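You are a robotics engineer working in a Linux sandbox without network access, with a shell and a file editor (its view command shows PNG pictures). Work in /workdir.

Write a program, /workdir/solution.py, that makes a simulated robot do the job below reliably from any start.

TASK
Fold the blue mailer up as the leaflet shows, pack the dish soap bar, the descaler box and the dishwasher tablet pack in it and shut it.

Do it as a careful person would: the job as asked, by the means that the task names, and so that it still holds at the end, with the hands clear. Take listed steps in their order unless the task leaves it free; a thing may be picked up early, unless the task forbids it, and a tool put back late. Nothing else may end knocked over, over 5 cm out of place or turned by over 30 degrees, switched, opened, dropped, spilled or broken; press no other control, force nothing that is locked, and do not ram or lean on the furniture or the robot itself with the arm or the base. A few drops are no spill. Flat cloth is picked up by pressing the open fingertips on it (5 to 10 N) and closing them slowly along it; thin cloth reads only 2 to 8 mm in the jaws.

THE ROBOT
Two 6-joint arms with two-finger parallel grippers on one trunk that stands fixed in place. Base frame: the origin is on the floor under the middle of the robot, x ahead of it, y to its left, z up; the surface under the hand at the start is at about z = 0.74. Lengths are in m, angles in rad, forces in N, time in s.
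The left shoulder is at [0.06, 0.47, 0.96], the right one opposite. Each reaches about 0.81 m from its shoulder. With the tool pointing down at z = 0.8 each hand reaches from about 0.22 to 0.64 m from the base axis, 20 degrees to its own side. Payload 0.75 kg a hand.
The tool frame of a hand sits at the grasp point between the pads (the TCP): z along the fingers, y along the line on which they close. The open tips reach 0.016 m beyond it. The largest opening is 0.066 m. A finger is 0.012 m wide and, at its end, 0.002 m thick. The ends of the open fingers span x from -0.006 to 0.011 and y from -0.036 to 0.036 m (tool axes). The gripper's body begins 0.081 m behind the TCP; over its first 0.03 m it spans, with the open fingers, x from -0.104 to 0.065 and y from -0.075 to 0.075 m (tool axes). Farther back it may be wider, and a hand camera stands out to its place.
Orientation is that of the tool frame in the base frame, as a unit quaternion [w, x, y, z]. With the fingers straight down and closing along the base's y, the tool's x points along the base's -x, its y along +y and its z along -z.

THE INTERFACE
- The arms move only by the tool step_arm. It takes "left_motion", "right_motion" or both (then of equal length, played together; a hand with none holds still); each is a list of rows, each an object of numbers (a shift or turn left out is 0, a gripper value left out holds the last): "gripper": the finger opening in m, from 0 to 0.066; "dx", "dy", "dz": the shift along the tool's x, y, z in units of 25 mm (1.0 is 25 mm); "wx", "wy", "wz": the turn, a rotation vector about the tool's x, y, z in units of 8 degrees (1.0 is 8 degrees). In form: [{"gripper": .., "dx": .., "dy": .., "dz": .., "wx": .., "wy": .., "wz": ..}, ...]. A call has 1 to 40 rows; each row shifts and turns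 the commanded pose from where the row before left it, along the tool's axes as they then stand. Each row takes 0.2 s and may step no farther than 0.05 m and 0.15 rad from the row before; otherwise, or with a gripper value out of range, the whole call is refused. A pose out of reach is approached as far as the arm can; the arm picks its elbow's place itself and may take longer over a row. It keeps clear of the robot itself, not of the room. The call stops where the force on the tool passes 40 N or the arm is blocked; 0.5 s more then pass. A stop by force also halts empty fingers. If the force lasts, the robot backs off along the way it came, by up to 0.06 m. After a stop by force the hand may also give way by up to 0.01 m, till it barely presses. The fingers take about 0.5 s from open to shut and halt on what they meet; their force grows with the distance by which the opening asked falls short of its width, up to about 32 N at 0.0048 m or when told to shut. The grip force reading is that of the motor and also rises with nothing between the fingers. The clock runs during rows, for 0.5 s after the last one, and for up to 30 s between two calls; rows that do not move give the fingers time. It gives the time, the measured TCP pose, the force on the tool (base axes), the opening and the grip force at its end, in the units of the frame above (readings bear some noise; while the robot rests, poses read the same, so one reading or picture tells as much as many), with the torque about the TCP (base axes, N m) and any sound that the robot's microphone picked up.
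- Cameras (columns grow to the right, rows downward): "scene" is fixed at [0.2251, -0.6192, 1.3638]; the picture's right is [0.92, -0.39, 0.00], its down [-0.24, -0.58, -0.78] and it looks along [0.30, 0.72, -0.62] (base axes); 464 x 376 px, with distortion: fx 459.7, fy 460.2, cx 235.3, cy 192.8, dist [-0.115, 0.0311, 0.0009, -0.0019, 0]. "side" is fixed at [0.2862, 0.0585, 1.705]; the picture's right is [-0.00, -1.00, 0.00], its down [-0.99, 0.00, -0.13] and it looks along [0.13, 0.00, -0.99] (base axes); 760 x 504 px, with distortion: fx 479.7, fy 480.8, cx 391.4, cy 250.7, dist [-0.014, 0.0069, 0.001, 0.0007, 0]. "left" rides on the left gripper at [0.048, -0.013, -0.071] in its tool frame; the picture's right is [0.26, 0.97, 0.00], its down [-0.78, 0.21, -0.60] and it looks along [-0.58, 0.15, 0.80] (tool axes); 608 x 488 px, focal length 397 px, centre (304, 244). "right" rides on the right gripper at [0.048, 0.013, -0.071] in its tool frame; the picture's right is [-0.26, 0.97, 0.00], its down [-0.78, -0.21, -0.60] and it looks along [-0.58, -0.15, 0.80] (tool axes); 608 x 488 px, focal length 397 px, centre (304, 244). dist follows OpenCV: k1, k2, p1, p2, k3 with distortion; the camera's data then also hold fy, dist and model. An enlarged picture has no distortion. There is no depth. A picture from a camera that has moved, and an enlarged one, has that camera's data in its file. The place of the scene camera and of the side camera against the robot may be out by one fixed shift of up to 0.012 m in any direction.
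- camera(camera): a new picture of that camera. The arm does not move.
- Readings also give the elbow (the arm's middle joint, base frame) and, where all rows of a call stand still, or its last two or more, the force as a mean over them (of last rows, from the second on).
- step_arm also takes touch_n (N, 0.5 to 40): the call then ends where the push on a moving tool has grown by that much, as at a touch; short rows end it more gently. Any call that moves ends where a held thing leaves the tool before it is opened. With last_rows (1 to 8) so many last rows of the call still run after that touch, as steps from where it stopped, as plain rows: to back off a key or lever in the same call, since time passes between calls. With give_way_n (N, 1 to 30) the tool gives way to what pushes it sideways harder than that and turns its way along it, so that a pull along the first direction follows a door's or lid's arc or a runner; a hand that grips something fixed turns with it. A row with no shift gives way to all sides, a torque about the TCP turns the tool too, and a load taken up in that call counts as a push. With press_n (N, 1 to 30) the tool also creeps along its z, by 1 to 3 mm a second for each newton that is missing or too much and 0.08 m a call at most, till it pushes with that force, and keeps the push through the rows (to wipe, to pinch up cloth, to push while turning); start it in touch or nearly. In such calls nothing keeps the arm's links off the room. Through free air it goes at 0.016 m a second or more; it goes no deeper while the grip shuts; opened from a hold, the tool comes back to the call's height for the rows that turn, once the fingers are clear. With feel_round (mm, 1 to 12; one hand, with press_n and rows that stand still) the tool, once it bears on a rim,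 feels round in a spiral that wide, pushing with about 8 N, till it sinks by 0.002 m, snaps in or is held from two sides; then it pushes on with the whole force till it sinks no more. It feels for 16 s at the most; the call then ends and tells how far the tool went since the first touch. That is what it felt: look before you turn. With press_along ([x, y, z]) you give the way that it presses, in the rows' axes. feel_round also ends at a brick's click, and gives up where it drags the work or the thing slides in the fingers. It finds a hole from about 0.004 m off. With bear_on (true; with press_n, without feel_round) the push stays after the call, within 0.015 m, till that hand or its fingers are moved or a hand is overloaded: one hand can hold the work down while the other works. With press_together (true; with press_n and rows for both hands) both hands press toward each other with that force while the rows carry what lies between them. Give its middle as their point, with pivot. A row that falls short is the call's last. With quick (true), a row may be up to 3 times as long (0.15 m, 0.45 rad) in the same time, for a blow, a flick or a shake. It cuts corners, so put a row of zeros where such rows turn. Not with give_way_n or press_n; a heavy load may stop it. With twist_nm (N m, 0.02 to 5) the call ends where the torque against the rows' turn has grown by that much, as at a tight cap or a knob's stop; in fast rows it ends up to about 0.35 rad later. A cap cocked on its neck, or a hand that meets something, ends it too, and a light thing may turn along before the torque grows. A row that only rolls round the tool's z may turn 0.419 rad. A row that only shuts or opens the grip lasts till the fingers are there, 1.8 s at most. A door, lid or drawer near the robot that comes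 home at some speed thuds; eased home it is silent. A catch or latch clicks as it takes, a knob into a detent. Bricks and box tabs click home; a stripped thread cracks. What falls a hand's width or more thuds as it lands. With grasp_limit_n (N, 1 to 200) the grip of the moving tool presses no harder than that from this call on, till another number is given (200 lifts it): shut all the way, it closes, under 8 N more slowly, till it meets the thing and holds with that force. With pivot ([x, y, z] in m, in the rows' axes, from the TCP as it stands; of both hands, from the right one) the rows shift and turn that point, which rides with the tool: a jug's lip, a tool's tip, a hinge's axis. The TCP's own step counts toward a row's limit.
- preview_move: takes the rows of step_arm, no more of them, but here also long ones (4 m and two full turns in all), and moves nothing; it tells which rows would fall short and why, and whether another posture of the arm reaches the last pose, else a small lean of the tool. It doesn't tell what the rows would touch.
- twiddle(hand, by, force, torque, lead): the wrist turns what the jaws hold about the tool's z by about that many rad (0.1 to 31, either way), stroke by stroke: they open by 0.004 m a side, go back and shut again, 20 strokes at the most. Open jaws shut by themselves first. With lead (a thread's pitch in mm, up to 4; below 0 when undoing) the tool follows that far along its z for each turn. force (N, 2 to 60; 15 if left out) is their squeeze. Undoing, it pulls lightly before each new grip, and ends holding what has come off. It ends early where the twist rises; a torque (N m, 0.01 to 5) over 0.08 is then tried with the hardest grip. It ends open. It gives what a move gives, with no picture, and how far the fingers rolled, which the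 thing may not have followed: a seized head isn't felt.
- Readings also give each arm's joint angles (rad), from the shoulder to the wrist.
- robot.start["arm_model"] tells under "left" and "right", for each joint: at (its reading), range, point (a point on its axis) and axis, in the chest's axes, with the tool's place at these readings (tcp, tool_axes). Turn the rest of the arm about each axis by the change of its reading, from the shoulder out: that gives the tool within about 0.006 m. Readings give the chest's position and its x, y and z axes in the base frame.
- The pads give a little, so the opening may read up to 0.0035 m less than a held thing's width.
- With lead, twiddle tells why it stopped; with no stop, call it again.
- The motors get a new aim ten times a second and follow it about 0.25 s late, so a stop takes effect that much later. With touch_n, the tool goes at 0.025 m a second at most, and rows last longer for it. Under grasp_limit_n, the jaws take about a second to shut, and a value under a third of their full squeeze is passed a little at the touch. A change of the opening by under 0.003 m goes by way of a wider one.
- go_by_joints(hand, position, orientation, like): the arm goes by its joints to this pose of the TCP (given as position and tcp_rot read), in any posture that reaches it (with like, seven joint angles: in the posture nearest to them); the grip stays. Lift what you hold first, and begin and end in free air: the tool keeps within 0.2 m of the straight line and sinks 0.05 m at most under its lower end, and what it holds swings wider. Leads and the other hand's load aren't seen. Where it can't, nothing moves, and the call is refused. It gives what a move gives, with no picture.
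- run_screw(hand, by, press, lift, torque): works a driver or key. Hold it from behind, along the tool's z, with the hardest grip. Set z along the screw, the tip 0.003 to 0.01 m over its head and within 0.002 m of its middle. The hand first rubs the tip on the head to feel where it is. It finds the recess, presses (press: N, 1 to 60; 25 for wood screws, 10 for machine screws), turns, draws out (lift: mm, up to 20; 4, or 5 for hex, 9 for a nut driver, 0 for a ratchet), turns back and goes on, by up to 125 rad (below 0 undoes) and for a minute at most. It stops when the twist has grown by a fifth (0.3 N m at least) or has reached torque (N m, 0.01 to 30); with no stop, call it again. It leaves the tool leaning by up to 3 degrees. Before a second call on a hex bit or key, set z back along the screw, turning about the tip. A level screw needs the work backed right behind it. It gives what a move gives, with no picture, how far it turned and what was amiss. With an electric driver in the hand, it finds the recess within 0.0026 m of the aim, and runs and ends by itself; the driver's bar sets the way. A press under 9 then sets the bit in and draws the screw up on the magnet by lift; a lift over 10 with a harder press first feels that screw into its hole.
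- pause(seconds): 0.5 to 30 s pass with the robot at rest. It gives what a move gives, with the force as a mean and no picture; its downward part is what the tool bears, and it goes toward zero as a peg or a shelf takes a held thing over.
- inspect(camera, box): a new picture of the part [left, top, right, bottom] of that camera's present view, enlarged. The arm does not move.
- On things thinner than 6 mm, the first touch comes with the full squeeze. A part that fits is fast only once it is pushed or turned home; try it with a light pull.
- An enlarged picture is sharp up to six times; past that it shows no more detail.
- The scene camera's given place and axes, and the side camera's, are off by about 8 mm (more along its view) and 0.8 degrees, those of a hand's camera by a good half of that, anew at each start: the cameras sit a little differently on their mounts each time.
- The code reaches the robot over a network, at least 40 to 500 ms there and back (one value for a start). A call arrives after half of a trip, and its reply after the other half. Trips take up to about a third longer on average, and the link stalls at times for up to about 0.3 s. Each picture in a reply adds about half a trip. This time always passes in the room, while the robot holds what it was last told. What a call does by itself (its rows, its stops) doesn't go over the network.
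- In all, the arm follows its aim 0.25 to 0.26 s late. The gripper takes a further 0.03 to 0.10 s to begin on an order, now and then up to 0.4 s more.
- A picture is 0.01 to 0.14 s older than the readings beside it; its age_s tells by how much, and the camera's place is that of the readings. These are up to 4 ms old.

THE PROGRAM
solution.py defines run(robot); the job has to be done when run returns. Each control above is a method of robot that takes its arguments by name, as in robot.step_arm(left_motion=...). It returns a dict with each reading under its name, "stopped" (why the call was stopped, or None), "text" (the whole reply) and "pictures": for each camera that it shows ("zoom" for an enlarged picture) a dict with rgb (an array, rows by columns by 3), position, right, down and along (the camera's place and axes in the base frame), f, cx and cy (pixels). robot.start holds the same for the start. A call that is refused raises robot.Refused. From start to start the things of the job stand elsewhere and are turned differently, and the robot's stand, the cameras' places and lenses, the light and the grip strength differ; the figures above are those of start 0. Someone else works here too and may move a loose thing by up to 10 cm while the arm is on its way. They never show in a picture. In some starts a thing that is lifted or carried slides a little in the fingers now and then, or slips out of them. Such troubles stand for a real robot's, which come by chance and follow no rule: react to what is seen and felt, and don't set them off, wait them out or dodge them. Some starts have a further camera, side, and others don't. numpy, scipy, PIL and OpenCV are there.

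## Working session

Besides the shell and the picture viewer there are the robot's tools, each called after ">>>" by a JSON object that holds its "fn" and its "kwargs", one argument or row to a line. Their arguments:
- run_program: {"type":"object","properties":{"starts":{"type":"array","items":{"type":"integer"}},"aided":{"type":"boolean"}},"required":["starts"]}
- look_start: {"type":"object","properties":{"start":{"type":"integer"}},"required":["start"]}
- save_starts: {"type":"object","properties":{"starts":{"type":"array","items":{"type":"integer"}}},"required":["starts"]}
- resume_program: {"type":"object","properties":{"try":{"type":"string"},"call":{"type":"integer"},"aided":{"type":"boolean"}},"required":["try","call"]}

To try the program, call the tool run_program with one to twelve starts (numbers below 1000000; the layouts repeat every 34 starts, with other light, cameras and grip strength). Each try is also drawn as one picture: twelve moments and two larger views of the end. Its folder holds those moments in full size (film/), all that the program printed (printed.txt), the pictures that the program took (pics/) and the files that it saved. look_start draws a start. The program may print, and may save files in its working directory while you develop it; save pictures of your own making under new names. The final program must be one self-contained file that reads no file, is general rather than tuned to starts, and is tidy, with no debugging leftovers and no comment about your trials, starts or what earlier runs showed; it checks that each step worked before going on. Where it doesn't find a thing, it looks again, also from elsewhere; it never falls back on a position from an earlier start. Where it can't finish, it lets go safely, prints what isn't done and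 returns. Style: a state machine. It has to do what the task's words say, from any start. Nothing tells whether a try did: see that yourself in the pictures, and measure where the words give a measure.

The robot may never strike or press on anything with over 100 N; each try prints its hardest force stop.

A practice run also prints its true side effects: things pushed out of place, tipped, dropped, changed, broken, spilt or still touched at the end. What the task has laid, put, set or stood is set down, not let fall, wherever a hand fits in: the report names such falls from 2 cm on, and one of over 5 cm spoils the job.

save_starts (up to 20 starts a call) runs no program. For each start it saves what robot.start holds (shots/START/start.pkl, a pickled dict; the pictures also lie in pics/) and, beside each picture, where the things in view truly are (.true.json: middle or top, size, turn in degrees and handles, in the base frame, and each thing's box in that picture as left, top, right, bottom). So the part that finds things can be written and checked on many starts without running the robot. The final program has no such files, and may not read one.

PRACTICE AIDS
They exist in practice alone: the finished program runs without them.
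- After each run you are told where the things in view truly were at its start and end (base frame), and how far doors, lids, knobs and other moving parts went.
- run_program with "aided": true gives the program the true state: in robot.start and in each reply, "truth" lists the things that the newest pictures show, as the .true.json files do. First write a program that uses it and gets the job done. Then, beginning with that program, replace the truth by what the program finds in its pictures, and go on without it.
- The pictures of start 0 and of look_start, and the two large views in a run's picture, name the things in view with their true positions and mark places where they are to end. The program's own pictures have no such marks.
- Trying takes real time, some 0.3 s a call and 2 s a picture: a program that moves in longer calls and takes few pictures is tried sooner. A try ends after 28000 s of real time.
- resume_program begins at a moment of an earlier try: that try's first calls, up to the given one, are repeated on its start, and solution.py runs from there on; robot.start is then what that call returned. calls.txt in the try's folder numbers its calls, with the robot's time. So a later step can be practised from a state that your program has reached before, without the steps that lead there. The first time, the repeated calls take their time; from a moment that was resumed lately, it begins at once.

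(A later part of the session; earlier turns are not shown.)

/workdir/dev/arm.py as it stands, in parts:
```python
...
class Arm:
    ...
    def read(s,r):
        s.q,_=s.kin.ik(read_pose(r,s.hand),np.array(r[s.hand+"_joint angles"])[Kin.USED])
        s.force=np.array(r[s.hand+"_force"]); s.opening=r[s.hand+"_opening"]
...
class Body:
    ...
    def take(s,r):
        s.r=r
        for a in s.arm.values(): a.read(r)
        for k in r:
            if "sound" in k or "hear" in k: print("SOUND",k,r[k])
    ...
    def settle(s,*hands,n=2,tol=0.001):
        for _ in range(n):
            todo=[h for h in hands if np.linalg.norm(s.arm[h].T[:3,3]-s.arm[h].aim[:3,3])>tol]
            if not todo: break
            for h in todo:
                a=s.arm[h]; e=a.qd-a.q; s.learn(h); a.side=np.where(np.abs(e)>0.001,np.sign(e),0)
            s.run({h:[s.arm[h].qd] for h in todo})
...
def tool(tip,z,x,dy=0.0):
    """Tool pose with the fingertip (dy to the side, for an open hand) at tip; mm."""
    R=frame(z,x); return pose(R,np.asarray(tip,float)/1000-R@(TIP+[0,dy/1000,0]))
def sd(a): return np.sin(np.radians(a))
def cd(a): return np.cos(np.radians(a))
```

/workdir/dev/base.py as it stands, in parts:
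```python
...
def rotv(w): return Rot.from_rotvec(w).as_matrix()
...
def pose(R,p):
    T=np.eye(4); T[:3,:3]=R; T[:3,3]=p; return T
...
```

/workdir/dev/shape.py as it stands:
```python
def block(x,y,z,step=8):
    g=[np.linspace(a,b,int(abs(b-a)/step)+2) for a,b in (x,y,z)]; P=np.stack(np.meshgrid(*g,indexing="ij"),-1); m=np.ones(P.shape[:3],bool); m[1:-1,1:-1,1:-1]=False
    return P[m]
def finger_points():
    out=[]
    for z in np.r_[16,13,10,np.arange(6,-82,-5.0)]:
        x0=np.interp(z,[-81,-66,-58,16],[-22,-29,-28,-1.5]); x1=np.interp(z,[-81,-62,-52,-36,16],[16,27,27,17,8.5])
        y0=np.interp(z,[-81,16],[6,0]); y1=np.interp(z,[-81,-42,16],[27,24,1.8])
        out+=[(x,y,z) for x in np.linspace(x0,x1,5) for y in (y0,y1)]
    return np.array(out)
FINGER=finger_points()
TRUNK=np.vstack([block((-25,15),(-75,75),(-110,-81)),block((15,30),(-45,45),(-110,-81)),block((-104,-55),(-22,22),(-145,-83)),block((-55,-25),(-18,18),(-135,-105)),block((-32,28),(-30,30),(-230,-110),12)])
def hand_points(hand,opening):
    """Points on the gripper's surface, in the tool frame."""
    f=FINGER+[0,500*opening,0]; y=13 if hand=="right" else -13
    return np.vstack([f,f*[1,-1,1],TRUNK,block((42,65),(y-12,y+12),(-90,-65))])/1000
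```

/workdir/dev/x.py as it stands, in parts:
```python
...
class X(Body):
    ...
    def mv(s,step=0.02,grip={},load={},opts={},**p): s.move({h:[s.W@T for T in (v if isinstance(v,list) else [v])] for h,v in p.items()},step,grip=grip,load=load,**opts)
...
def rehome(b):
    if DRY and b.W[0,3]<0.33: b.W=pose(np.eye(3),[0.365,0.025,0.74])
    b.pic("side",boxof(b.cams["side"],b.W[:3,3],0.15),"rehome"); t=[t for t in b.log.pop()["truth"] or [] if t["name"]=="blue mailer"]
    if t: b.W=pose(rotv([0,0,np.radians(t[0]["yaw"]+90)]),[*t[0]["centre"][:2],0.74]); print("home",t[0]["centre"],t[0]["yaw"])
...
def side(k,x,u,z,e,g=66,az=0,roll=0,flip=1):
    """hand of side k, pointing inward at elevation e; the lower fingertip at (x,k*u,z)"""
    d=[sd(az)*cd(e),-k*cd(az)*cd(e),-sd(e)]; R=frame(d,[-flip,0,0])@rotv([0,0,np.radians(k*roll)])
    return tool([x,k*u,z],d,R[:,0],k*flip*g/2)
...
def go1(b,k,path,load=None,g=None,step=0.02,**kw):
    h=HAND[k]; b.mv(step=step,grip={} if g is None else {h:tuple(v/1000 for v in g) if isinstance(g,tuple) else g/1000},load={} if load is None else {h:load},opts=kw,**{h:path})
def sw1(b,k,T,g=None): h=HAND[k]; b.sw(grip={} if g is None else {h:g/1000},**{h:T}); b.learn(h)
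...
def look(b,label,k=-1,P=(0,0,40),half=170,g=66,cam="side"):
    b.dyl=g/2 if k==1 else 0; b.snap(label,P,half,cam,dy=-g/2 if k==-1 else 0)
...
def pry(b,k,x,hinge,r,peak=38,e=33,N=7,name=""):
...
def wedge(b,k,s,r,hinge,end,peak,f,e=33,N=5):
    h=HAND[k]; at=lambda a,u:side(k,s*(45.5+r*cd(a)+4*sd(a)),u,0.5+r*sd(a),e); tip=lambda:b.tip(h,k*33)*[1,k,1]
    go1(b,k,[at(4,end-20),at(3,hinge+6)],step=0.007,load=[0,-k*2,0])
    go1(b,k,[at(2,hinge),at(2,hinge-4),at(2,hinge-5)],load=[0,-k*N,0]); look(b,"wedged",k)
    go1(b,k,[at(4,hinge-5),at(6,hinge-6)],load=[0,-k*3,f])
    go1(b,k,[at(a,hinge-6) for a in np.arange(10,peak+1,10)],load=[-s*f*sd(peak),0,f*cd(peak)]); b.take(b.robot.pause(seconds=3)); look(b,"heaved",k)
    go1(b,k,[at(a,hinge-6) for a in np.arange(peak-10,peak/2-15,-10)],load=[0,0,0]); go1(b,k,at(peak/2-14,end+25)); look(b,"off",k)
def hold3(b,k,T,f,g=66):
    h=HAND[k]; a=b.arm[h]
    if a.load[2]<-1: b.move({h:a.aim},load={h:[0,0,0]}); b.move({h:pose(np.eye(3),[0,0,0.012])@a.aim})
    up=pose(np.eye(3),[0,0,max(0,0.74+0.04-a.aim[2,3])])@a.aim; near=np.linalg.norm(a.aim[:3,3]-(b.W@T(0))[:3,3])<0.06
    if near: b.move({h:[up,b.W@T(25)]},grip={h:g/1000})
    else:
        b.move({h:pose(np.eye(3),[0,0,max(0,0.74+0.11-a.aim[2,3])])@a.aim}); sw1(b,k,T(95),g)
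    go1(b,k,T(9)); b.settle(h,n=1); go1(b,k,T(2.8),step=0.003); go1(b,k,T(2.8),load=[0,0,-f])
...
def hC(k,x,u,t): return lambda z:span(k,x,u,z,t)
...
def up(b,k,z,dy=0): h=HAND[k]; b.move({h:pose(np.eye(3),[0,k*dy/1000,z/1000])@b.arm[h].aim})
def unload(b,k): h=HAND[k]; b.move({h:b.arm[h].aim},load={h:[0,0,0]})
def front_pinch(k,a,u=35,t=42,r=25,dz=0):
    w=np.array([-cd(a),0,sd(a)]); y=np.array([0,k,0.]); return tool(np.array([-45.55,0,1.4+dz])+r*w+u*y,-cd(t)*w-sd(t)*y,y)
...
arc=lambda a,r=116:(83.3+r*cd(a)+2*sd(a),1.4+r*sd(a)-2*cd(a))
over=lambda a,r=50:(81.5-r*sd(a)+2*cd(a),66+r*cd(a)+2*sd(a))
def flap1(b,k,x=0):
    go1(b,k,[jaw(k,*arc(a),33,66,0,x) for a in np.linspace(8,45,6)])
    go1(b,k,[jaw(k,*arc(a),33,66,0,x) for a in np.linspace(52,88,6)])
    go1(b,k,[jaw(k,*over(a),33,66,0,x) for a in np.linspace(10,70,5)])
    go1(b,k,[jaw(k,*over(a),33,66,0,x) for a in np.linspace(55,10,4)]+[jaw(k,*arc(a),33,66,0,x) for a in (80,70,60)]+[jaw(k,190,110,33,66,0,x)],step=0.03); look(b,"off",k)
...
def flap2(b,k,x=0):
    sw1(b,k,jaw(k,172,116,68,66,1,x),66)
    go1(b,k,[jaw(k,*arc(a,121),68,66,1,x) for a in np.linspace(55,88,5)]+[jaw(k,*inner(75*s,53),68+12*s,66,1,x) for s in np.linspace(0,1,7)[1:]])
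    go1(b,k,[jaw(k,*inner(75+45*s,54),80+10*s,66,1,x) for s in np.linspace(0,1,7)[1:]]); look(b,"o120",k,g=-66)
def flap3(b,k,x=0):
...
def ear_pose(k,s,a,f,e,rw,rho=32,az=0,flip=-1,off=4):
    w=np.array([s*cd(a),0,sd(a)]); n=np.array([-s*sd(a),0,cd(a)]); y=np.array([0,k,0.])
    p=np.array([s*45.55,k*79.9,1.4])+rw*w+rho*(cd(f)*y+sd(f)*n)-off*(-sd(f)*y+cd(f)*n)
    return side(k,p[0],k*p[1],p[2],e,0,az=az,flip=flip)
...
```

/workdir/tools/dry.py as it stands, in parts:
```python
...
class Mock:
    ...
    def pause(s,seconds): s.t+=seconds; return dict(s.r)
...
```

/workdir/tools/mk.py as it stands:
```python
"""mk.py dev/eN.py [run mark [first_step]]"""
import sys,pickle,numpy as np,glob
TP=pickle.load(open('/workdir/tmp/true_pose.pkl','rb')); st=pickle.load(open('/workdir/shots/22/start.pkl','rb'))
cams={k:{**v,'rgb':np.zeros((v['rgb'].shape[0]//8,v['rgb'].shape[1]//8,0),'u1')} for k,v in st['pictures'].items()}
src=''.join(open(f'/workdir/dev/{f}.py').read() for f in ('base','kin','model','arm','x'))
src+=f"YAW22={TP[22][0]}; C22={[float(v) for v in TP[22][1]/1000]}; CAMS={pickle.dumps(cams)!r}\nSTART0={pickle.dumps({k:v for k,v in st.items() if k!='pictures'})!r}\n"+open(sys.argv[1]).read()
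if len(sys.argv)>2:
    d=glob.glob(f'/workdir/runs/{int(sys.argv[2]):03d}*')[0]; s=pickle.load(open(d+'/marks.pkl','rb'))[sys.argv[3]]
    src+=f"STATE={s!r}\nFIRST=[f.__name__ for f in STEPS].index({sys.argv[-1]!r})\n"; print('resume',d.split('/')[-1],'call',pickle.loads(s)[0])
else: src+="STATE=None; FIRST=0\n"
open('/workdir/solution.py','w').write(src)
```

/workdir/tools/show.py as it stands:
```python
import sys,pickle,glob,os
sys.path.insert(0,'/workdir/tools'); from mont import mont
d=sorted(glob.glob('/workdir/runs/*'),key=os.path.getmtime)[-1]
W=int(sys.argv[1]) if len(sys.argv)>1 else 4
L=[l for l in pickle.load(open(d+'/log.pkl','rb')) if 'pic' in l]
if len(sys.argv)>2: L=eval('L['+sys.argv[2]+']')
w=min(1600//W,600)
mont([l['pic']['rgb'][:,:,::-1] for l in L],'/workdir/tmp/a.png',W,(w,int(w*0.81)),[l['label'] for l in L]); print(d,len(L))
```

```bash
cd /workdir
cat > dev/e15.py <<'E'
def jaw(k,u,z,e,g,inner,x=0): return side(k,x,u,z,e,-g if inner else g,flip=1)
def back1(b):
    sw1(b,-1,side(-1,72,135,60,33),66); hold3(b,1,hC(1,4,5,28),19,50); rehome(b); pry(b,-1,72,79.9,41,name="right back ear"); wedge(b,-1,1,50,79.9,121,62,3)
def front1(b):
    go1(b,-1,[side(-1,90,150,30,33),side(-1,-72,140,30,33)]); rehome(b); pry(b,-1,-72,79.9,41,name="right front ear"); wedge(b,-1,-1,50,79.9,121,80,3)
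def pinch(b):
    unload(b,1); up(b,1,70); rehome(b); dx=lambda x:pose(np.eye(3),[x/1000,0,0])
    sw1(b,1,dx(-12)@front_pinch(1,85,r=85,u=85),66); go1(b,1,dx(-12)@front_pinch(1,85,r=16,u=45)); b.settle("left",n=1)
    go1(b,1,[dx(-12*(1-s))@front_pinch(1,85,r=16,u=45) for s in np.linspace(0,1,7)[1:]],g=(66,0)); go1(b,1,front_pinch(1,88,r=14,u=45),load=[0,0,-10]); look(b,"pressed",1,g=0); rehome(b)
def sweep(b,k,s,a,rw,give=0,f0=-25,end=150,e=44):
    at=lambda f:ear_pose(k,s,a+give*cd(f),f,e,rw,flip=1)
    sw1(b,k,pose(np.eye(3),[0,k*0.05,0.05])@at(f0),0); go1(b,k,[pose(np.eye(3),[0,k*0.025,0])@at(f0),at(f0)])
    go1(b,k,[at(f) for f in np.linspace(f0+10,end,14)]); b.take(b.robot.pause(seconds=2)); look(b,"ear peak",k,g=0)
    go1(b,k,[at(f) for f in np.linspace(end-15,60,7)]+[pose(np.eye(3),[0,k*0.06,0.04])@at(60)]); look(b,"ear off",k,g=0)
def ear(b):
    sweep(b,-1,-1,86,22); sweep(b,-1,1,30,36,5,-8)
def fork(b):
    sw1(b,-1,jaw(-1,240,80,33,66,0),66); go1(b,1,front_pinch(1,84,r=14,u=45,dz=35),load=[0,0,0]); go1(b,-1,[jaw(-1,240,7,33,66,0,-10),jaw(-1,199,7,33,66,0,-10)]); look(b,"fork",-1)
    go1(b,1,front_pinch(1,88,r=14,u=45),load=[0,0,0]);  go1(b,1,front_pinch(1,88,r=14,u=45),load=[0,0,-10]); rehome(b)
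def r1(b): flap1(b,-1)
def r2(b): flap2(b,-1); flap3(b,-1)
def clamp(t=35,z=14,x=10,tilt=0):
    T=tool([x,-79.9,z],[sd(t),0,-cd(t)],[-1,0,0]); R=rotv([np.radians(tilt),0,0]); p=np.array([0,-0.0847,0]); return pose(R,p-R@p)@T
def swap(b):
    go1(b,-1,[jaw(-1,75,14,90,10,1)]*2,g=24,load=[0,0,0]); go1(b,-1,clamp()); go1(b,-1,[clamp()]*2,g=0,load=[0,0,-8]); look(b,"clamped",g=0)
    go1(b,1,[front_pinch(1,86,r=14,u=45)]*2,g=50,load=[0,0,0]); go1(b,1,front_pinch(1,86,r=90,u=100)); look(b,"let go",g=0); rehome(b)
def ear2(b):
    sweep(b,1,-1,78,26,0); sweep(b,1,1,30,36,5,-8)
def tilted(u,z,tilt): return -84.7+(u+84.7)*cd(tilt)-z*sd(tilt),(u+84.7)*sd(tilt)+z*cd(tilt)
def fork2(b):
    sw1(b,1,jaw(1,250,130,33,66,0),66); go1(b,-1,[clamp(tilt=a) for a in (5,10,15,22)],load=[0,0,-2]); look(b,"tilted",g=0)
    go1(b,1,[jaw(1,*tilted(235,-22,22),33,66,0),jaw(1,*tilted(199,-22,22),33,66,0)]); look(b,"fork",1)
    S=np.linspace(0,1,9)[1:]
    b.mv(right=[clamp(tilt=22*(1-s)) for s in S],left=[jaw(1,*tilted(*arc(-10+65*s),22*(1-s)),33,66,0) for s in S],step=0.1,load={"right":[0,0,-8]}); look(b,"down",1)
def l1(b):
    k=1;x=0
    go1(b,k,[jaw(k,*arc(a),33,66,0,x) for a in np.linspace(60,88,5)]); look(b,"88",k)
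    go1(b,k,[jaw(k,*over(a),33,66,0,x) for a in np.linspace(10,70,5)]); look(b,"o70",k)
    go1(b,k,[jaw(k,*over(a),33,66,0,x) for a in np.linspace(55,10,4)]+[jaw(k,*arc(a),33,66,0,x) for a in (80,70,60)]+[jaw(k,190,110,33,66,0,x)],step=0.03); look(b,"off",k); rehome(b)
def l2(b): flap2(b,1,5); flap3(b,1,5)
def fin(b):
    go1(b,1,[jaw(1,75,20,90,10,1)]*2,g=45,load=[0,0,0]); up(b,1,110); look(b,"end",cam="scene",half=130); look(b,"end",half=130)
STEPS=[back1,front1,pinch,ear,fork,r1,r2,swap,ear2,fork2,l1,l2,fin]
E
python3 tools/mk.py dev/e15.py 21 hold back1 && python3 tools/dry.py
```

```text
resume 021_start22 call 19

dry ok 112 calls 188 s  call 96 ['l2:520', 'flap2:459'] gap 9 plate 67 low 11
```

```bash
cd /workdir; sed -i 's/def clamp(t=35,z=14,x=10/def clamp(t=37,z=13,x=8/; s/flap2(b,1,5); flap3(b,1,5)/flap2(b,1,9); flap3(b,1,9)/' dev/e15.py; python3 tools/mk.py dev/e15.py 21 hold back1 && python3 tools/dry.py
```

```text
resume 021_start22 call 19

dry ok 112 calls 188 s
```

>>> {"fn": "resume_program", "kwargs": {
  "try": "021_start22",
  "call": 19,
  "aided": true
}}

```text
start 22: the program ran to its end; ended at 213 s after 158 calls; force stops 0; side effects: parcel right side is still touched; parcel right inner is still touched; picture: runs/040_start22/film.png
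truly, at the start (base frame, m): blue mailer middle [0.305, 0.025, 0.741], turned -91.0 degrees; dish soap bar middle [0.287, 0.337, 0.749], turned -31.0 degrees; blue mailer inside top [0.309, 0.025, 0.743], turned -91.0 degrees; descaler box middle [0.521, 0.192, 0.748], turned -110.0 degrees; dishwasher tablet pack middle [0.476, -0.189, 0.748], turned -54.0 degrees; vent tube middle [0.442, 0.425, 0.8], turned -90.0 degrees; vent tube middle [0.372, 0.425, 0.8], turned -90.0 degrees; vent tube middle [0.512, 0.425, 0.8], turned -90.0 degrees; blue mailer right wall top middle [0.303, -0.125, 0.741], turned to -0.0 degrees (shut 90.0, open 0.0); blue mailer right outer wall middle [0.304, -0.09, 0.741], turned to -0.0 degrees (shut 90.0, open 0.0); blue mailer right back ear middle [0.379, -0.075, 0.741], turned to 0.0 degrees (shut 90.0, open 0.0); blue mailer right inner wall middle [0.303, -0.159, 0.741], turned to -0.0 degrees (shut 90.0, open 0.0); blue mailer right front ear middle [0.229, -0.074, 0.741], turned to -0.0 degrees (shut 90.0, open 0.0); blue mailer right lid wing middle [0.456, -0.071, 0.741], turned to 0.0 degrees (shut 90.0, open 0.0); blue mailer back wall middle [0.382, 0.024, 0.741], turned to -0.0 degrees (shut 90.0, open 0.0); blue mailer front wall middle [0.228, 0.026, 0.741], turned to 0.0 degrees (shut 90.0, open 0.0)
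truly, at the end (base frame, m): blue mailer middle [0.363, 0.035, 0.741], turned -94.0 degrees; dish soap bar middle [0.287, 0.337, 0.749], turned -31.0 degrees; blue mailer inside top [0.367, 0.035, 0.743], turned -94.0 degrees; descaler box middle [0.52, 0.197, 0.748], turned -110.0 degrees; dishwasher tablet pack middle [0.258, -0.302, 0.748], turned 0.0 degrees; blue mailer right outer wall middle [0.356, -0.048, 0.773], turned to 89.8 degrees (shut 90.0, open 0.0); blue mailer right inner wall middle [0.357, -0.042, 0.775], turned to 96.7 degrees (shut 90.0, open 0.0); blue mailer right front ear middle [0.325, -0.042, 0.774], turned to 89.4 degrees (shut 90.0, open 0.0); blue mailer right wall top middle [0.356, -0.045, 0.805], turned to 83.9 degrees (shut 90.0, open 0.0); blue mailer right back ear middle [0.425, -0.05, 0.768], turned to 89.3 degrees (shut 90.0, open 0.0); blue mailer left wall top middle [0.369, 0.115, 0.805], turned to 83.0 degrees (shut 90.0, open 0.0); blue mailer front wall middle [0.312, 0.039, 0.772], turned to 79.7 degrees (shut 90.0, open 0.0); blue mailer back wall middle [0.438, 0.029, 0.75], turned to 15.0 degrees (shut 90.0, open 0.0); blue mailer left inner wall middle [0.368, 0.111, 0.775], turned to 96.3 degrees (shut 90.0, open 0.0); blue mailer left outer wall middle [0.369, 0.118, 0.773], turned to 89.4 degrees (shut 90.0, open 0.0); blue mailer left front ear middle [0.337, 0.117, 0.774], turned to 89.2 degrees (shut 90.0, open 0.0)
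truly, parts that move: blue mailer right wall top turns from 90 (shut) to 0 (open) degrees: -0 at the start, -0 to 94.5 on the way, 83.9 at the end; blue mailer right outer wall turns from 90 (shut) to 0 (open) degrees: -0 at the start, -0 to 90 on the way, 89.8 at the end; blue mailer right back ear turns from 90 (shut) to 0 (open) degrees: 0 at the start, 0 to 89.4 on the way, 89.3 at the end; blue mailer right inner wall turns from 90 (shut) to 0 (open) degrees: -0 at the start, -0 to 110.8 on the way, 96.7 at the end; blue mailer right front ear turns from 90 (shut) to 0 (open) degrees: -0 at the start, -0 to 153.4 on the way, 89.4 at the end; blue mailer right lid wing turns from 90 (shut) to 0 (open) degrees: 0 at the start, 0 to 0.1 on the way, 0.1 at the end; blue mailer back wall turns from 90 (shut) to 0 (open) degrees: -0 at the start, -0 to 60.8 on the way, 15 at the end; blue mailer front wall turns from 90 (shut) to 0 (open) degrees: 0 at the start, 0 to 88.7 on the way, 79.7 at the end
R 6 -85 13 / 1 4 -1 | M[-1 -8 32] y-4 t22 Rback ear=89 Rfront ear=89 Rinner=98 Router=90 Rtop=83 back=15 front=81
fork L -2 187 84 / -2 0 1 R 6 -85 13 / 1 2 -1 | Lfront ear=82 M[-2 -8 32] y-3 t22 Rback ear=89 Rfront ear=89 Rinner=98 Router=90 Rtop=83 back=15 front=80
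down L -0 154 94 / -2 2 2 R 7 -82 12 / 2 -4 12 | Lfront ear=82 Linner=7 Louter=43 Ltop=8 M[-1 -3  3] y-3 t1 Rback ear=89 Rfront ear=89 Rinner=97 Router=90 Rtop=84 back=15 front=80
88 L 0 91 116 / -2 3 2 R 7 -82 12 / 1 -2 12 | Lfront ear=86 Linner=8 Louter=77 Ltop=9 M[-1 -3  3] y-3 t1 Rback ear=89 Rfront ear=89 Rinner=97 Router=90 Rtop=84 back=15 front=80
o70 L 1 35 86 / -2 4 2 R 7 -82 12 / 1 -3 11 | Lfront ear=90 Linner=14 Louter=90 Ltop=56 M[-1 -3  1] y-4 t0 Rback ear=89 Rfront ear=89 Rinner=97 Router=90 Rtop=84 back=15 front=80
off L 1 189 111 / 3 -1 -1 R 7 -82 12 / 1 -3 12 | Louter=44 Ltop=25 M[-1 -3  2] y-4 t0 Rback ear=89 Rfront ear=89 Rinner=97 Router=90 Rtop=84 back=15 front=80
home [0.361, 0.036, 0.742] -94.0
o120 L 10 28 41 / -4 4 2 R 9 -79 12 / -0 -2 12 | Lback ear=87 Lfront ear=89 Linner=30 Louter=88 Ltop=89 M[0 0 1] y-4 t0 Rback ear=89 Rfront ear=89 Rinner=97 Router=90 Rtop=84 front=80
g30 L 9 56 15 / 1 -3 2 R 9 -79 12 / 0 -2 12 | Lback ear=88 Lfront ear=89 Linner=71 Louter=89 Ltop=88 M[0 0 1] y-4 t0 Rback ear=89 Rfront ear=89 Rinner=97 Router=90 Rtop=84 front=80
shut L 11 74 14 / 3 -5 0 R 10 -80 12 / -0 -3 14 | Lback ear=89 Lfront ear=89 Linner=112 Louter=90 Ltop=69 M[ 2 -1  1] y-4 t0 Rback ear=89 Rfront ear=89 Rinner=97 Router=90 Rtop=84 front=80
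0.0083 31.1
push L 11 74 13 / 1 -0 15 R 10 -80 12 / 2 -3 12 | Lback ear=89 Lfront ear=89 Linner=101 Louter=90 Ltop=79 M[ 2 -1  1] y-4 t0 Rback ear=89 Rfront ear=89 Rinner=97 Router=90 Rtop=84 front=80
SOUND heard click
push L 9 74 4 / 2 -4 12 R 10 -79 12 / 0 -4 13 | Lback ear=89 Lfront ear=89 Linner=98 Louter=90 Ltop=82 M[ 2 -1  1] y-4 t0 Rback ear=89 Rfront ear=89 Rinner=97 Router=90 Rtop=84 front=80
end L -0 78 129 / -1 -0 -2 R 9 -112 12 / 0 -3 13 | Lfront ear=89 Linner=96 Louter=89 Ltop=83 M[ 2 -1  1] y-4 t0 Rback ear=89 Rfront ear=89 Rinner=97 Router=90 Rtop=84 back=15 front=80
end L -0 78 129 / -1 -0 -2 R 9 -112 12 / 0 -3 13 | Lfront ear=89 Linner=96 Louter=89 Ltop=83 M[ 2 -1  1] y-4 t0 Rback ear=89 Rfront ear=89 Rinner=97 Router=90 Rtop=84 back=15 front=80
marks {'back1': 19, 'front1': 50, 'pinch': 75, 'ear': 85, 'fork': 99, 'r1': 106, 'r2': 111, 'swap': 124, 'ear2': 132, 'fork2': 146, 'l1': 153, 'l2': 160, 'fin': 173, 'end': 177}
```

```bash
cd /workdir; cut -c1-230 runs/040_start22/printed.txt | head -42; python3 tools/show.py 2 -2:
```

```text
home [0.361, 0.025, 0.741] -91.0
pried L 6 6 6 / -1 -1 23 R 70 -108 27 / -1 -5 -1 | M[0 2 1] y0 t0 Rback ear=39
  down [ 72.2 125.5   0.3] push [ 69.3 118.8   0.8] [ -1.3 -10.9   4. ] top [ 70.4 108.2  26.8] [-0.6 -5.4 -0.8] probe [ 71.4 108.9   5.4] [-2.4 -2.3  1.3]
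wedged L 6 7 5 / -2 -1 24 R 95 -75 1 / -3 -10 -0 | M[1 3 1] y1 t0 Rback ear=32 back=2 lid=-3
heaved L 6 7 6 / -1 -0 22 R 72 -77 36 / 7 -2 -7 | M[0 3 2] y0 t1 Rback ear=26 back=61
off L 6 7 6 / -1 -0 21 R 96 -144 16 / 3 2 -3 | M[0 3 1] y0 t0 Rback ear=16 back=28
home [0.361, 0.028, 0.741] -90.0
pried L 6 4 6 / -2 -1 21 R -71 -113 24 / -1 -7 0 | M[0 0 1] y0 t0 Rback ear=16 Rfront ear=35 back=28
  down [-71.5 125.6   0.3] push [-70.6 120.4   0.4] [ -0.8 -11.7   6.9] top [-70.6 113.1  23.9] [-1.2 -6.8  0.2] probe [-71.2 109.5   4.7] [-1.9 -2.2  1.7]
wedged L 6 4 6 / -1 0 23 R -98 -75 0 / -1 -6 -0 | M[0 0 1] y0 t0 Rback ear=16 Rfront ear=28 back=28 front=6
heaved L 6 4 6 / -0 -1 22 R -52 -77 45 / -5 -2 -3 | M[1 1 1] y1 t0 Rback ear=16 Rfront ear=23 back=28 front=89
off L 7 4 6 / -1 -0 23 R -91 -145 23 / 2 2 -2 | M[1 1 1] y1 t0 Rback ear=16 Rfront ear=15 back=28 front=48
home [0.367, 0.027, 0.762] -89.0
pressed L -49 51 7 / -3 2 7 R -100 -126 51 / 1 2 -3 | M[-4  7  1] y0 t0 Rfront ear=15 back=23 front=84
home [0.363, 0.034, 0.741] -90.0
ear peak L -43 44 7 / -3 2 8 R -21 -57 25 / 1 -1 2 | M[6 5 1] y4 t0 Rback ear=16 Rfront ear=153 back=25 front=83
ear off L -43 44 7 / -2 4 7 R -21 -159 67 / 1 2 -2 | M[6 4 1] y4 t0 Rfront ear=86 back=25 front=83
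ear peak L -43 44 7 / -2 3 7 R 71 -54 34 / -3 -2 1 | M[6 4 1] y4 t0 Rback ear=16 Rfront ear=86 back=25 front=83
ear off L -43 44 7 / -2 3 6 R 64 -158 82 / 2 2 -2 | M[6 4 1] y4 t0 Rback ear=16 back=25 front=83
fork L -45 45 50 / 3 -3 -2 R -11 -199 6 / -1 -2 2 | M[-3  2 26] y0 t24 Rback ear=16 Rfront ear=86 back=29 front=59
home [0.361, 0.04, 0.742] -91.0
off L -45 43 6 / -0 0 6 R 1 -190 109 / 3 2 -2 | M[1 1 1] y0 t0 Rfront ear=86 Router=44 Rtop=24 back=22 front=84
o120 L -45 43 6 / -0 -1 4 R 1 -28 42 / -1 -3 3 | M[1 1 1] y0 t0 Rback ear=85 Rfront ear=88 Rinner=40 Router=85 Rtop=81 back=22 front=84
g30 L -45 43 6 / -0 -1 6 R -1 -55 16 / 3 6 -1 | M[1 1 1] y0 t0 Rback ear=88 Rfront ear=89 Rinner=64 Router=89 Rtop=94 back=22 front=84
shut L -45 44 6 / 1 -1 4 R 2 -72 17 / 4 6 1 | M[3 2 2] y0 t0 Rback ear=89 Rfront ear=89 Rinner=111 Router=90 Rtop=69 back=23 front=84
0.0082 30.9
push L -44 44 6 / 1 -2 4 R 2 -72 15 / 2 3 13 | M[3 2 1] y0 t0 Rback ear=89 Rfront ear=89 Rinner=100 Router=90 Rtop=80 back=23 front=84
SOUND heard click
push L -45 44 6 / 1 -2 3 R 0 -73 5 / 3 7 11 | M[3 2 1] y0 t0 Rback ear=89 Rfront ear=89 Rinner=99 Router=90 Rtop=81 back=23 front=84
clamped L -45 43 7 / -0 -1 5 R 8 -79 13 / 6 6 11 | M[0 0 1] y-2 t0 Rback ear=89 Rfront ear=89 Rinner=99 Router=90 Rtop=81 back=23 front=83
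let go L -49 100 90 / 2 -2 -2 R 8 -80 13 / 4 4 12 | M[ 1 -1  2] y-3 t0 Rback ear=89 Rfront ear=89 Rinner=99 Router=90 Rtop=82 back=23 front=83
home [0.362, 0.039, 0.742] -93.0
ear peak L -28 56 30 / 2 1 1 R 9 -80 13 / 3 3 13 | Lfront ear=146 M[-1 -1  2] y-2 t0 Rback ear=89 Rfront ear=89 Rinner=98 Router=90 Rtop=82 back=23 front=82
ear off L -23 159 71 / 1 -2 -3 R 9 -80 13 / 3 3 15 | Lfront ear=82 M[-1 -1  2] y-2 t0 Rback ear=89 Rfront ear=89 Rinner=98 Router=90 Rtop=82 back=23 front=82
ear peak L 71 54 35 / -2 2 1 R 8 -81 12 / 2 1 14 | Lback ear=41 M[-1 -2  2] y-3 t0 Rback ear=89 Rfront ear=89 Rinner=98 Router=90 Rtop=83 back=15 front=81
ear off L 62 159 83 / 2 -2 -3 R 8 -81 12 / 2 -0 15 | Lback ear=41 M[-1 -2  2] y-3 t0 Rback ear=89 Rfront ear=89 Rinner=98 Router=90 Rtop=83 back=15 front=81
tilted L 0 232 159 / 3 -1 -1 R 6 -85 13 / 1 4 -1 | M[-1 -8 32] y-4 t22 Rback ear=89 Rfront ear=89 Rinner=98 Router=90 Rtop=83 back=15 front=81
fork L -2 187 84 / -2 0 1 R 6 -85 13 / 1 2 -1 | Lfront ear=82 M[-2 -8 32] y-3 t22 Rback ear=89 Rfront ear=89 Rinner=98 Router=90 Rtop=83 back=15 front=80
down L -0 154 94 / -2 2 2 R 7 -82 12 / 2 -4 12 | Lfront ear=82 Linner=7 Louter=43 Ltop=8 M[-1 -3  3] y-3 t1 Rback ear=89 Rfront ear=89 Rinner=97 Router=90 Rtop=84 back=15 front=80
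88 L 0 91 116 / -2 3 2 R 7 -82 12 / 1 -2 12 | Lfront ear=86 Linner=8 Louter=77 Ltop=9 M[-1 -3  3] y-3 t1 Rback ear=89 Rfront ear=89 Rinner=97 Router=90 Rtop=84 back=15 front=80
o70 L 1 35 86 / -2 4 2 R 7 -82 12 / 1 -3 11 | Lfront ear=90 Linner=14 Louter=90 Ltop=56 M[-1 -3  1] y-4 t0 Rback ear=89 Rfront ear=89 Rinner=97 Router=90 Rtop=84 back=15 front=80
off L 1 189 111 / 3 -1 -1 R 7 -82 12 / 1 -3 12 | Louter=44 Ltop=25 M[-1 -3  2] y-4 t0 Rback ear=89 Rfront ear=89 Rinner=97 Router=90 Rtop=84 back=15 front=80
/workdir/runs/040_start22 2
```

View /workdir/tmp/a.png

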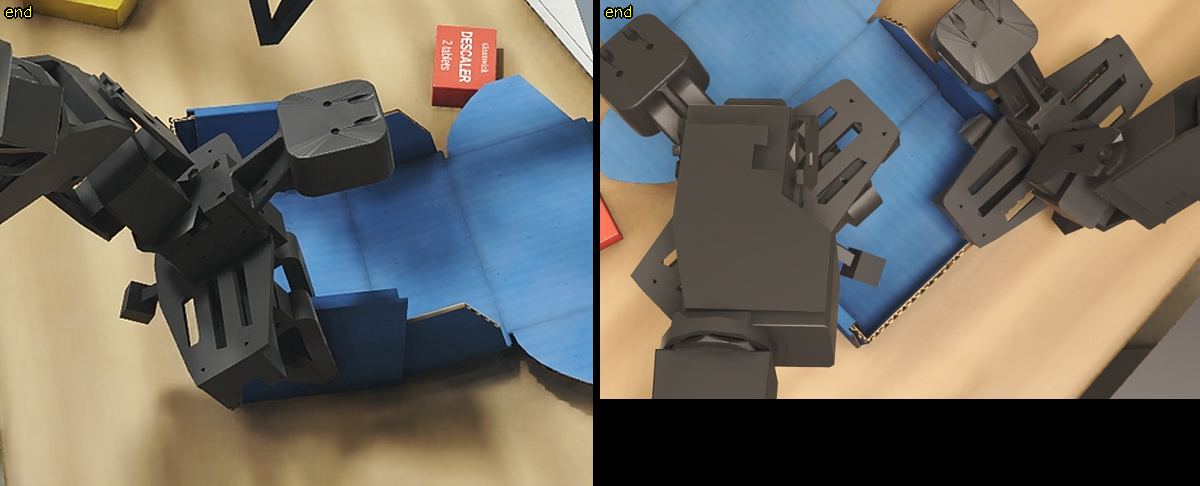

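```bash
cd /workdir
cp dev/e15.py dev/e16.py; cat >> dev/e16.py <<'E'
def clampk(k,t=37,z=13,x=8): return tool([x,k*79.9,z],[sd(t),0,-cd(t)],[-1,0,0])
def fin(b):
    look(b,"start"); go1(b,-1,[clamp()]*2,g=40,load=[0,0,0]); go1(b,-1,[clamp(z=85,x=-45),pose(np.eye(3),[0,-0.08,0])@clamp(z=100,x=-45)])
    go1(b,1,[jaw(1,75,14,90,10,1)]*2,g=24,load=[0,0,0]); go1(b,1,clampk(1)); go1(b,1,[clampk(1)]*2,g=0,load=[0,0,-12]); look(b,"clamped",g=0); rehome(b)
def behind(a,r,u,e,az=0,d=6): return side(-1,45.5+r*cd(a)+d*sd(a),u,1.4+r*sd(a)-d*cd(a),e,0,az=az)
def raise1(b):
    sw1(b,-1,behind(25,152,150,35),0); go1(b,-1,[behind(7,152,150,35),behind(7,152,55,35)])
    for A in ((15,25,35,45),(55,65,75),(82,90)):
        go1(b,-1,[behind(a,152,55,np.interp(a,[15,50],[35,15])) for a in A],step=0.03); look(b,"a%d"%A[-1],g=0)
    go1(b,-1,[behind(a,152,55,15) for a in (80,70,60,50,42)]+[behind(42,152,150,15)],step=0.03); look(b,"off",g=0)
def raise2(b):
    go1(b,-1,[behind(35,52,150,35),behind(35,52,66,35,-10)])
    for A in ((45,55,65,75),(82,90),(95,)):
        go1(b,-1,[behind(a,50,66,np.interp(a,[35,70],[35,18]),-15) for a in A],step=0.01); look(b,"a%d"%A[-1],g=0)
    go1(b,-1,[behind(a,50,66,18,-15) for a in (85,75,65,55)]+[behind(55,50,150,25)],step=0.01); look(b,"off",g=0); look(b,"off",g=0,cam="scene")
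def front(b):
    at=lambda x,u=55:side(-1,x,u,48,30,0,az=15)
    go1(b,-1,[side(-1,60,170,100,30,0),at(-85,150),at(-85),at(-52)]); look(b,"f90",g=0); go1(b,-1,[at(-50)]*2,load=[6,0,0]); look(b,"f90",g=0); go1(b,-1,[at(-80),at(-80,150)],load=[0,0,0]); look(b,"off",g=0)
STEPS=STEPS[:-1]+[fin,raise1,raise2,front]
E
python3 tools/mk.py dev/e16.py 40 fin && python3 tools/dry.py
```

```text
resume 040_start22 call 173

dry ok 19 calls 38 s
  call 16 ['raise2:538', 'go1:347'] gap 9000 plate 63 low -4
  call 17 ['front:541', 'go1:347'] gap 9000 plate 4 low 10
  call 19 ['front:541', 'go1:347'] gap 9000 plate 7 low 10
```

```bash
cd /workdir; sed -i 's/np.interp(a,\[35,70\],\[35,18\])/np.interp(a,[35,70],[37,22])/; s/behind(a,50,66,18,-15) for a in (85,75,65,55)/behind(a,50,66,24,-15) for a in (85,75,65,55)/; s/side(-1,x,u,48,30,0,az=15)/side(-1,x,u,48,30,0,az=3)/' dev/e16.py; python3 tools/mk.py dev/e16.py 40 fin && python3 tools/dry.py
```

```text
resume 040_start22 call 173

dry ok 19 calls 37 s
```

>>> {"fn": "resume_program", "kwargs": {
  "try": "040_start22",
  "call": 173,
  "aided": true
}}

```text
start 22: the program ran to its end; ended at 249 s after 34 calls; force stops 0; side effects: parcel left side is still touched; parcel left inner is still touched; picture: runs/041_start22/film.png
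truly, at the start (base frame, m): blue mailer middle [0.305, 0.025, 0.741], turned -91.0 degrees; dish soap bar middle [0.287, 0.337, 0.749], turned -31.0 degrees; blue mailer inside top [0.309, 0.025, 0.743], turned -91.0 degrees; descaler box middle [0.521, 0.192, 0.748], turned -110.0 degrees; dishwasher tablet pack middle [0.476, -0.189, 0.748], turned -54.0 degrees; vent tube middle [0.442, 0.425, 0.8], turned -90.0 degrees; vent tube middle [0.372, 0.425, 0.8], turned -90.0 degrees; vent tube middle [0.512, 0.425, 0.8], turned -90.0 degrees; blue mailer right wall top middle [0.303, -0.125, 0.741], turned to -0.0 degrees (shut 90.0, open 0.0); blue mailer right outer wall middle [0.304, -0.09, 0.741], turned to -0.0 degrees (shut 90.0, open 0.0); blue mailer right back ear middle [0.379, -0.075, 0.741], turned to 0.0 degrees (shut 90.0, open 0.0); blue mailer right inner wall middle [0.303, -0.159, 0.741], turned to -0.0 degrees (shut 90.0, open 0.0); blue mailer right front ear middle [0.229, -0.074, 0.741], turned to -0.0 degrees (shut 90.0, open 0.0); blue mailer right lid wing middle [0.456, -0.071, 0.741], turned to 0.0 degrees (shut 90.0, open 0.0); blue mailer back wall middle [0.382, 0.024, 0.741], turned to -0.0 degrees (shut 90.0, open 0.0); blue mailer front wall middle [0.228, 0.026, 0.741], turned to 0.0 degrees (shut 90.0, open 0.0)
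truly, at the end (base frame, m): blue mailer middle [0.368, 0.042, 0.742], turned -87.0 degrees; dish soap bar middle [0.287, 0.337, 0.749], turned -31.0 degrees; blue mailer inside top [0.372, 0.042, 0.743], turned -87.0 degrees; descaler box middle [0.521, 0.196, 0.748], turned -110.0 degrees; dishwasher tablet pack middle [0.258, -0.302, 0.748], turned 0.0 degrees; blue mailer left outer wall middle [0.364, 0.125, 0.773], turned to 89.9 degrees (shut 90.0, open 0.0); blue mailer left inner wall middle [0.364, 0.119, 0.774], turned to 92.3 degrees (shut 90.0, open 0.0); blue mailer left front ear middle [0.334, 0.12, 0.774], turned to 89.4 degrees (shut 90.0, open 0.0); blue mailer left back ear middle [0.405, 0.124, 0.777], turned to 89.4 degrees (shut 90.0, open 0.0); blue mailer left wall top middle [0.364, 0.122, 0.805], turned to 88.3 degrees (shut 90.0, open 0.0); blue mailer front wall middle [0.318, 0.039, 0.773], turned to 81.0 degrees (shut 90.0, open 0.0); blue mailer back wall middle [0.427, 0.045, 0.77], turned to 64.7 degrees (shut 90.0, open 0.0); blue mailer left lid wing middle [0.445, 0.141, 0.841], turned to 1.0 degrees (shut 90.0, open 0.0); blue mailer right front ear middle [0.342, -0.04, 0.775], turned to 89.2 degrees (shut 90.0, open 0.0); blue mailer right wall top middle [0.373, -0.038, 0.805], turned to 86.0 degrees (shut 90.0, open 0.0); blue mailer right outer wall middle [0.373, -0.041, 0.774], turned to 89.4 degrees (shut 90.0, open 0.0)
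truly, parts that move: blue mailer right wall top turns from 90 (shut) to 0 (open) degrees: -0 at the start, -0 to 98.6 on the way, 86 at the end; blue mailer right outer wall turns from 90 (shut) to 0 (open) degrees: -0 at the start, -0 to 90.2 on the way, 89.4 at the end; blue mailer right back ear turns from 90 (shut) to 0 (open) degrees: 0 at the start, 0 to 89.7 on the way, 89.1 at the end; blue mailer right inner wall turns from 90 (shut) to 0 (open) degrees: -0 at the start, -0 to 111.5 on the way, 93.3 at the end; blue mailer right front ear turns from 90 (shut) to 0 (open) degrees: -0 at the start, -0 to 154.5 on the way, 89.2 at the end; blue mailer right lid wing turns from 90 (shut) to 0 (open) degrees: 0 at the start, 0 to 10 on the way, 1.4 at the end; blue mailer back wall turns from 90 (shut) to 0 (open) degrees: -0 at the start, -0 to 66.5 on the way, 64.7 at the end; blue mailer front wall turns from 90 (shut) to 0 (open) degrees: 0 at the start, 0 to 88.8 on the way, 81 at the end
start L 9 79 4 / 0 -0 9 R 9 -112 12 / 1 -3 13 | Lback ear=89 Lfront ear=89 Linner=98 Louter=90 Ltop=83 M[-2 -1  1] y-4 t0 Rback ear=89 Rfront ear=89 Rinner=94 Router=90 Rtop=87 front=82
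clamped L 6 81 11 / 4 -2 14 R -45 -161 99 / 0 2 -0 | Lback ear=89 Lfront ear=89 Linner=97 Louter=90 Ltop=84 M[-3  2  2] y-3 t1 Rfront ear=89 Rinner=93 Router=89 Rtop=86 back=23 front=81
home [0.358, 0.038, 0.742] -93.0
a45 L 10 79 11 / 1 1 16 R 158 -56 100 / 5 2 -4 | Lback ear=90 Lfront ear=90 Linner=96 Louter=90 Ltop=85 M[0 0 4] y-3 t2 Rback ear=89 back=41 front=81 lid=8
a75 L 9 79 11 / 1 -1 18 R 98 -61 143 / 5 3 -3 | Lback ear=90 Lfront ear=90 Linner=94 Louter=90 Ltop=86 M[-1  0  5] y-3 t3 back=60 front=81 lid=21
a90 L 9 80 11 / 0 0 17 R 61 -60 151 / 6 2 -4 | Lback ear=90 Lfront ear=90 Linner=94 Louter=90 Ltop=87 M[-1  0  5] y-4 t3 back=66 front=81 lid=33
off L 9 80 10 / 2 -0 17 R 164 -152 98 / 4 2 -3 | Lback ear=89 Lfront ear=89 Linner=94 Louter=90 Ltop=87 M[-1  0  3] y-3 t1 Rinner=93 back=66 front=81 lid=9
a75 L 8 78 10 / 1 1 16 R 69 -68 48 / 6 4 -5 | Lback ear=90 Lfront ear=89 Linner=93 Louter=90 Ltop=87 M[-4 -1  4] y-5 t2 Rback ear=89 Rinner=93 Router=89 Rtop=86 Rwing=10 back=65
a90 L 7 77 10 / 2 -0 15 R 63 -71 51 / 7 3 -5 | Lback ear=90 Lfront ear=90 Linner=93 Louter=90 Ltop=88 M[-8 -1  6] y-7 t3 Rback ear=89 Rinner=93 Router=89 Rtop=86 Rwing=6 back=65
a95 L 7 77 10 / -1 0 17 R 61 -72 52 / 8 2 -4 | Lback ear=90 Lfront ear=90 Linner=92 Louter=90 Ltop=88 M[-9 -1  6] y-7 t4 Rback ear=89 Rinner=93 Router=89 Rtop=86 Rwing=6 back=65
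off L 6 77 10 / 1 -0 17 R 80 -149 38 / 3 1 -4 | Lback ear=89 Lfront ear=89 Linner=92 Louter=90 Ltop=88 M[-6 -1  3] y-5 t1 Rback ear=89 Router=89 back=65 front=81
off L 6 77 10 / 1 -0 17 R 80 -149 38 / 3 1 -4 | Lback ear=89 Lfront ear=89 Linner=92 Louter=90 Ltop=88 M[-6 -1  3] y-5 t1 Rback ear=89 Router=89 back=65 front=81
f90 L 9 81 9 / 2 -0 16 R -63 -55 44 / -8 -8 4 | Lback ear=89 Lfront ear=89 Linner=92 Louter=90 Ltop=88 M[4 1 2] y1 t0 Rfront ear=89 Rinner=93 Router=89 Rtop=86 back=65 front=81
f90 L 11 84 10 / 4 -2 16 R -43 -55 48 / -12 -1 4 | Lback ear=89 Lfront ear=89 Linner=92 Louter=90 Ltop=88 M[15  5  3] y6 t1 Rfront ear=89 Rinner=93 Router=89 Rtop=86 back=65 front=81
off L 12 84 10 / 2 1 16 R -81 -150 49 / 1 2 -2 | Lback ear=89 Lfront ear=89 Linner=92 Louter=90 Ltop=88 M[10  5  2] y3 t0 Rfront ear=89 Router=89 Rtop=86 back=65 front=81
marks {'fin': 173, 'raise1': 181, 'raise2': 191, 'front': 201, 'end': 207}
```

```bash
cd /workdir
python3 - <<'E'
s=open('dev/e16.py').read()
a=s.rindex('def fin(b):'); b=s.index('def behind(')
s=s[:a]+'''def inside(z): return tool([22,-5,z+5*sd(27)],[sd(27),0,-cd(27)],[1,0,0])
def fin(b):
    go1(b,-1,[clamp()]*2,g=40,load=[0,0,0]); go1(b,-1,[clamp(z=85,x=-45),pose(np.eye(3),[0,-0.12,0])@clamp(z=100,x=-45)])
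    go1(b,1,[jaw(1,75,14,90,10,1)]*2,g=40,load=[0,0,0]); up(b,1,90); look(b,"free",g=0); rehome(b)
    sw1(b,1,inside(95),66); go1(b,1,inside(9)); b.settle("left",n=1); go1(b,1,inside(2.8),step=0.003); go1(b,1,inside(2.8),load=[0,0,-22]); look(b,"held",g=0)
'''+s[b:]
s=s.replace('''def front(b):''','''def free(b):
    unload(b,1); go1(b,1,[inside(30),pose(np.eye(3),[-0.04,0,0])@inside(110)]); look(b,"free",g=0); b.take(b.robot.pause(seconds=5)); look(b,"free",g=0,cam="scene")
def front(b):''').replace('raise2,front]','raise2,front,free]')
open('dev/e16.py','w').write(s)
E
python3 tools/mk.py dev/e16.py 40 fin && python3 tools/dry.py
```

```text
resume 040_start22 call 173

dry ok 24 calls 54 s  call 20 ['front:545', 'go1:347'] gap 1 plate 18 low 3
  call 21 ['front:545', 'go1:347'] gap 2 plate 38 low 3
  call 22 ['front:545', 'go1:347'] gap 2 plate 23 low 3
```

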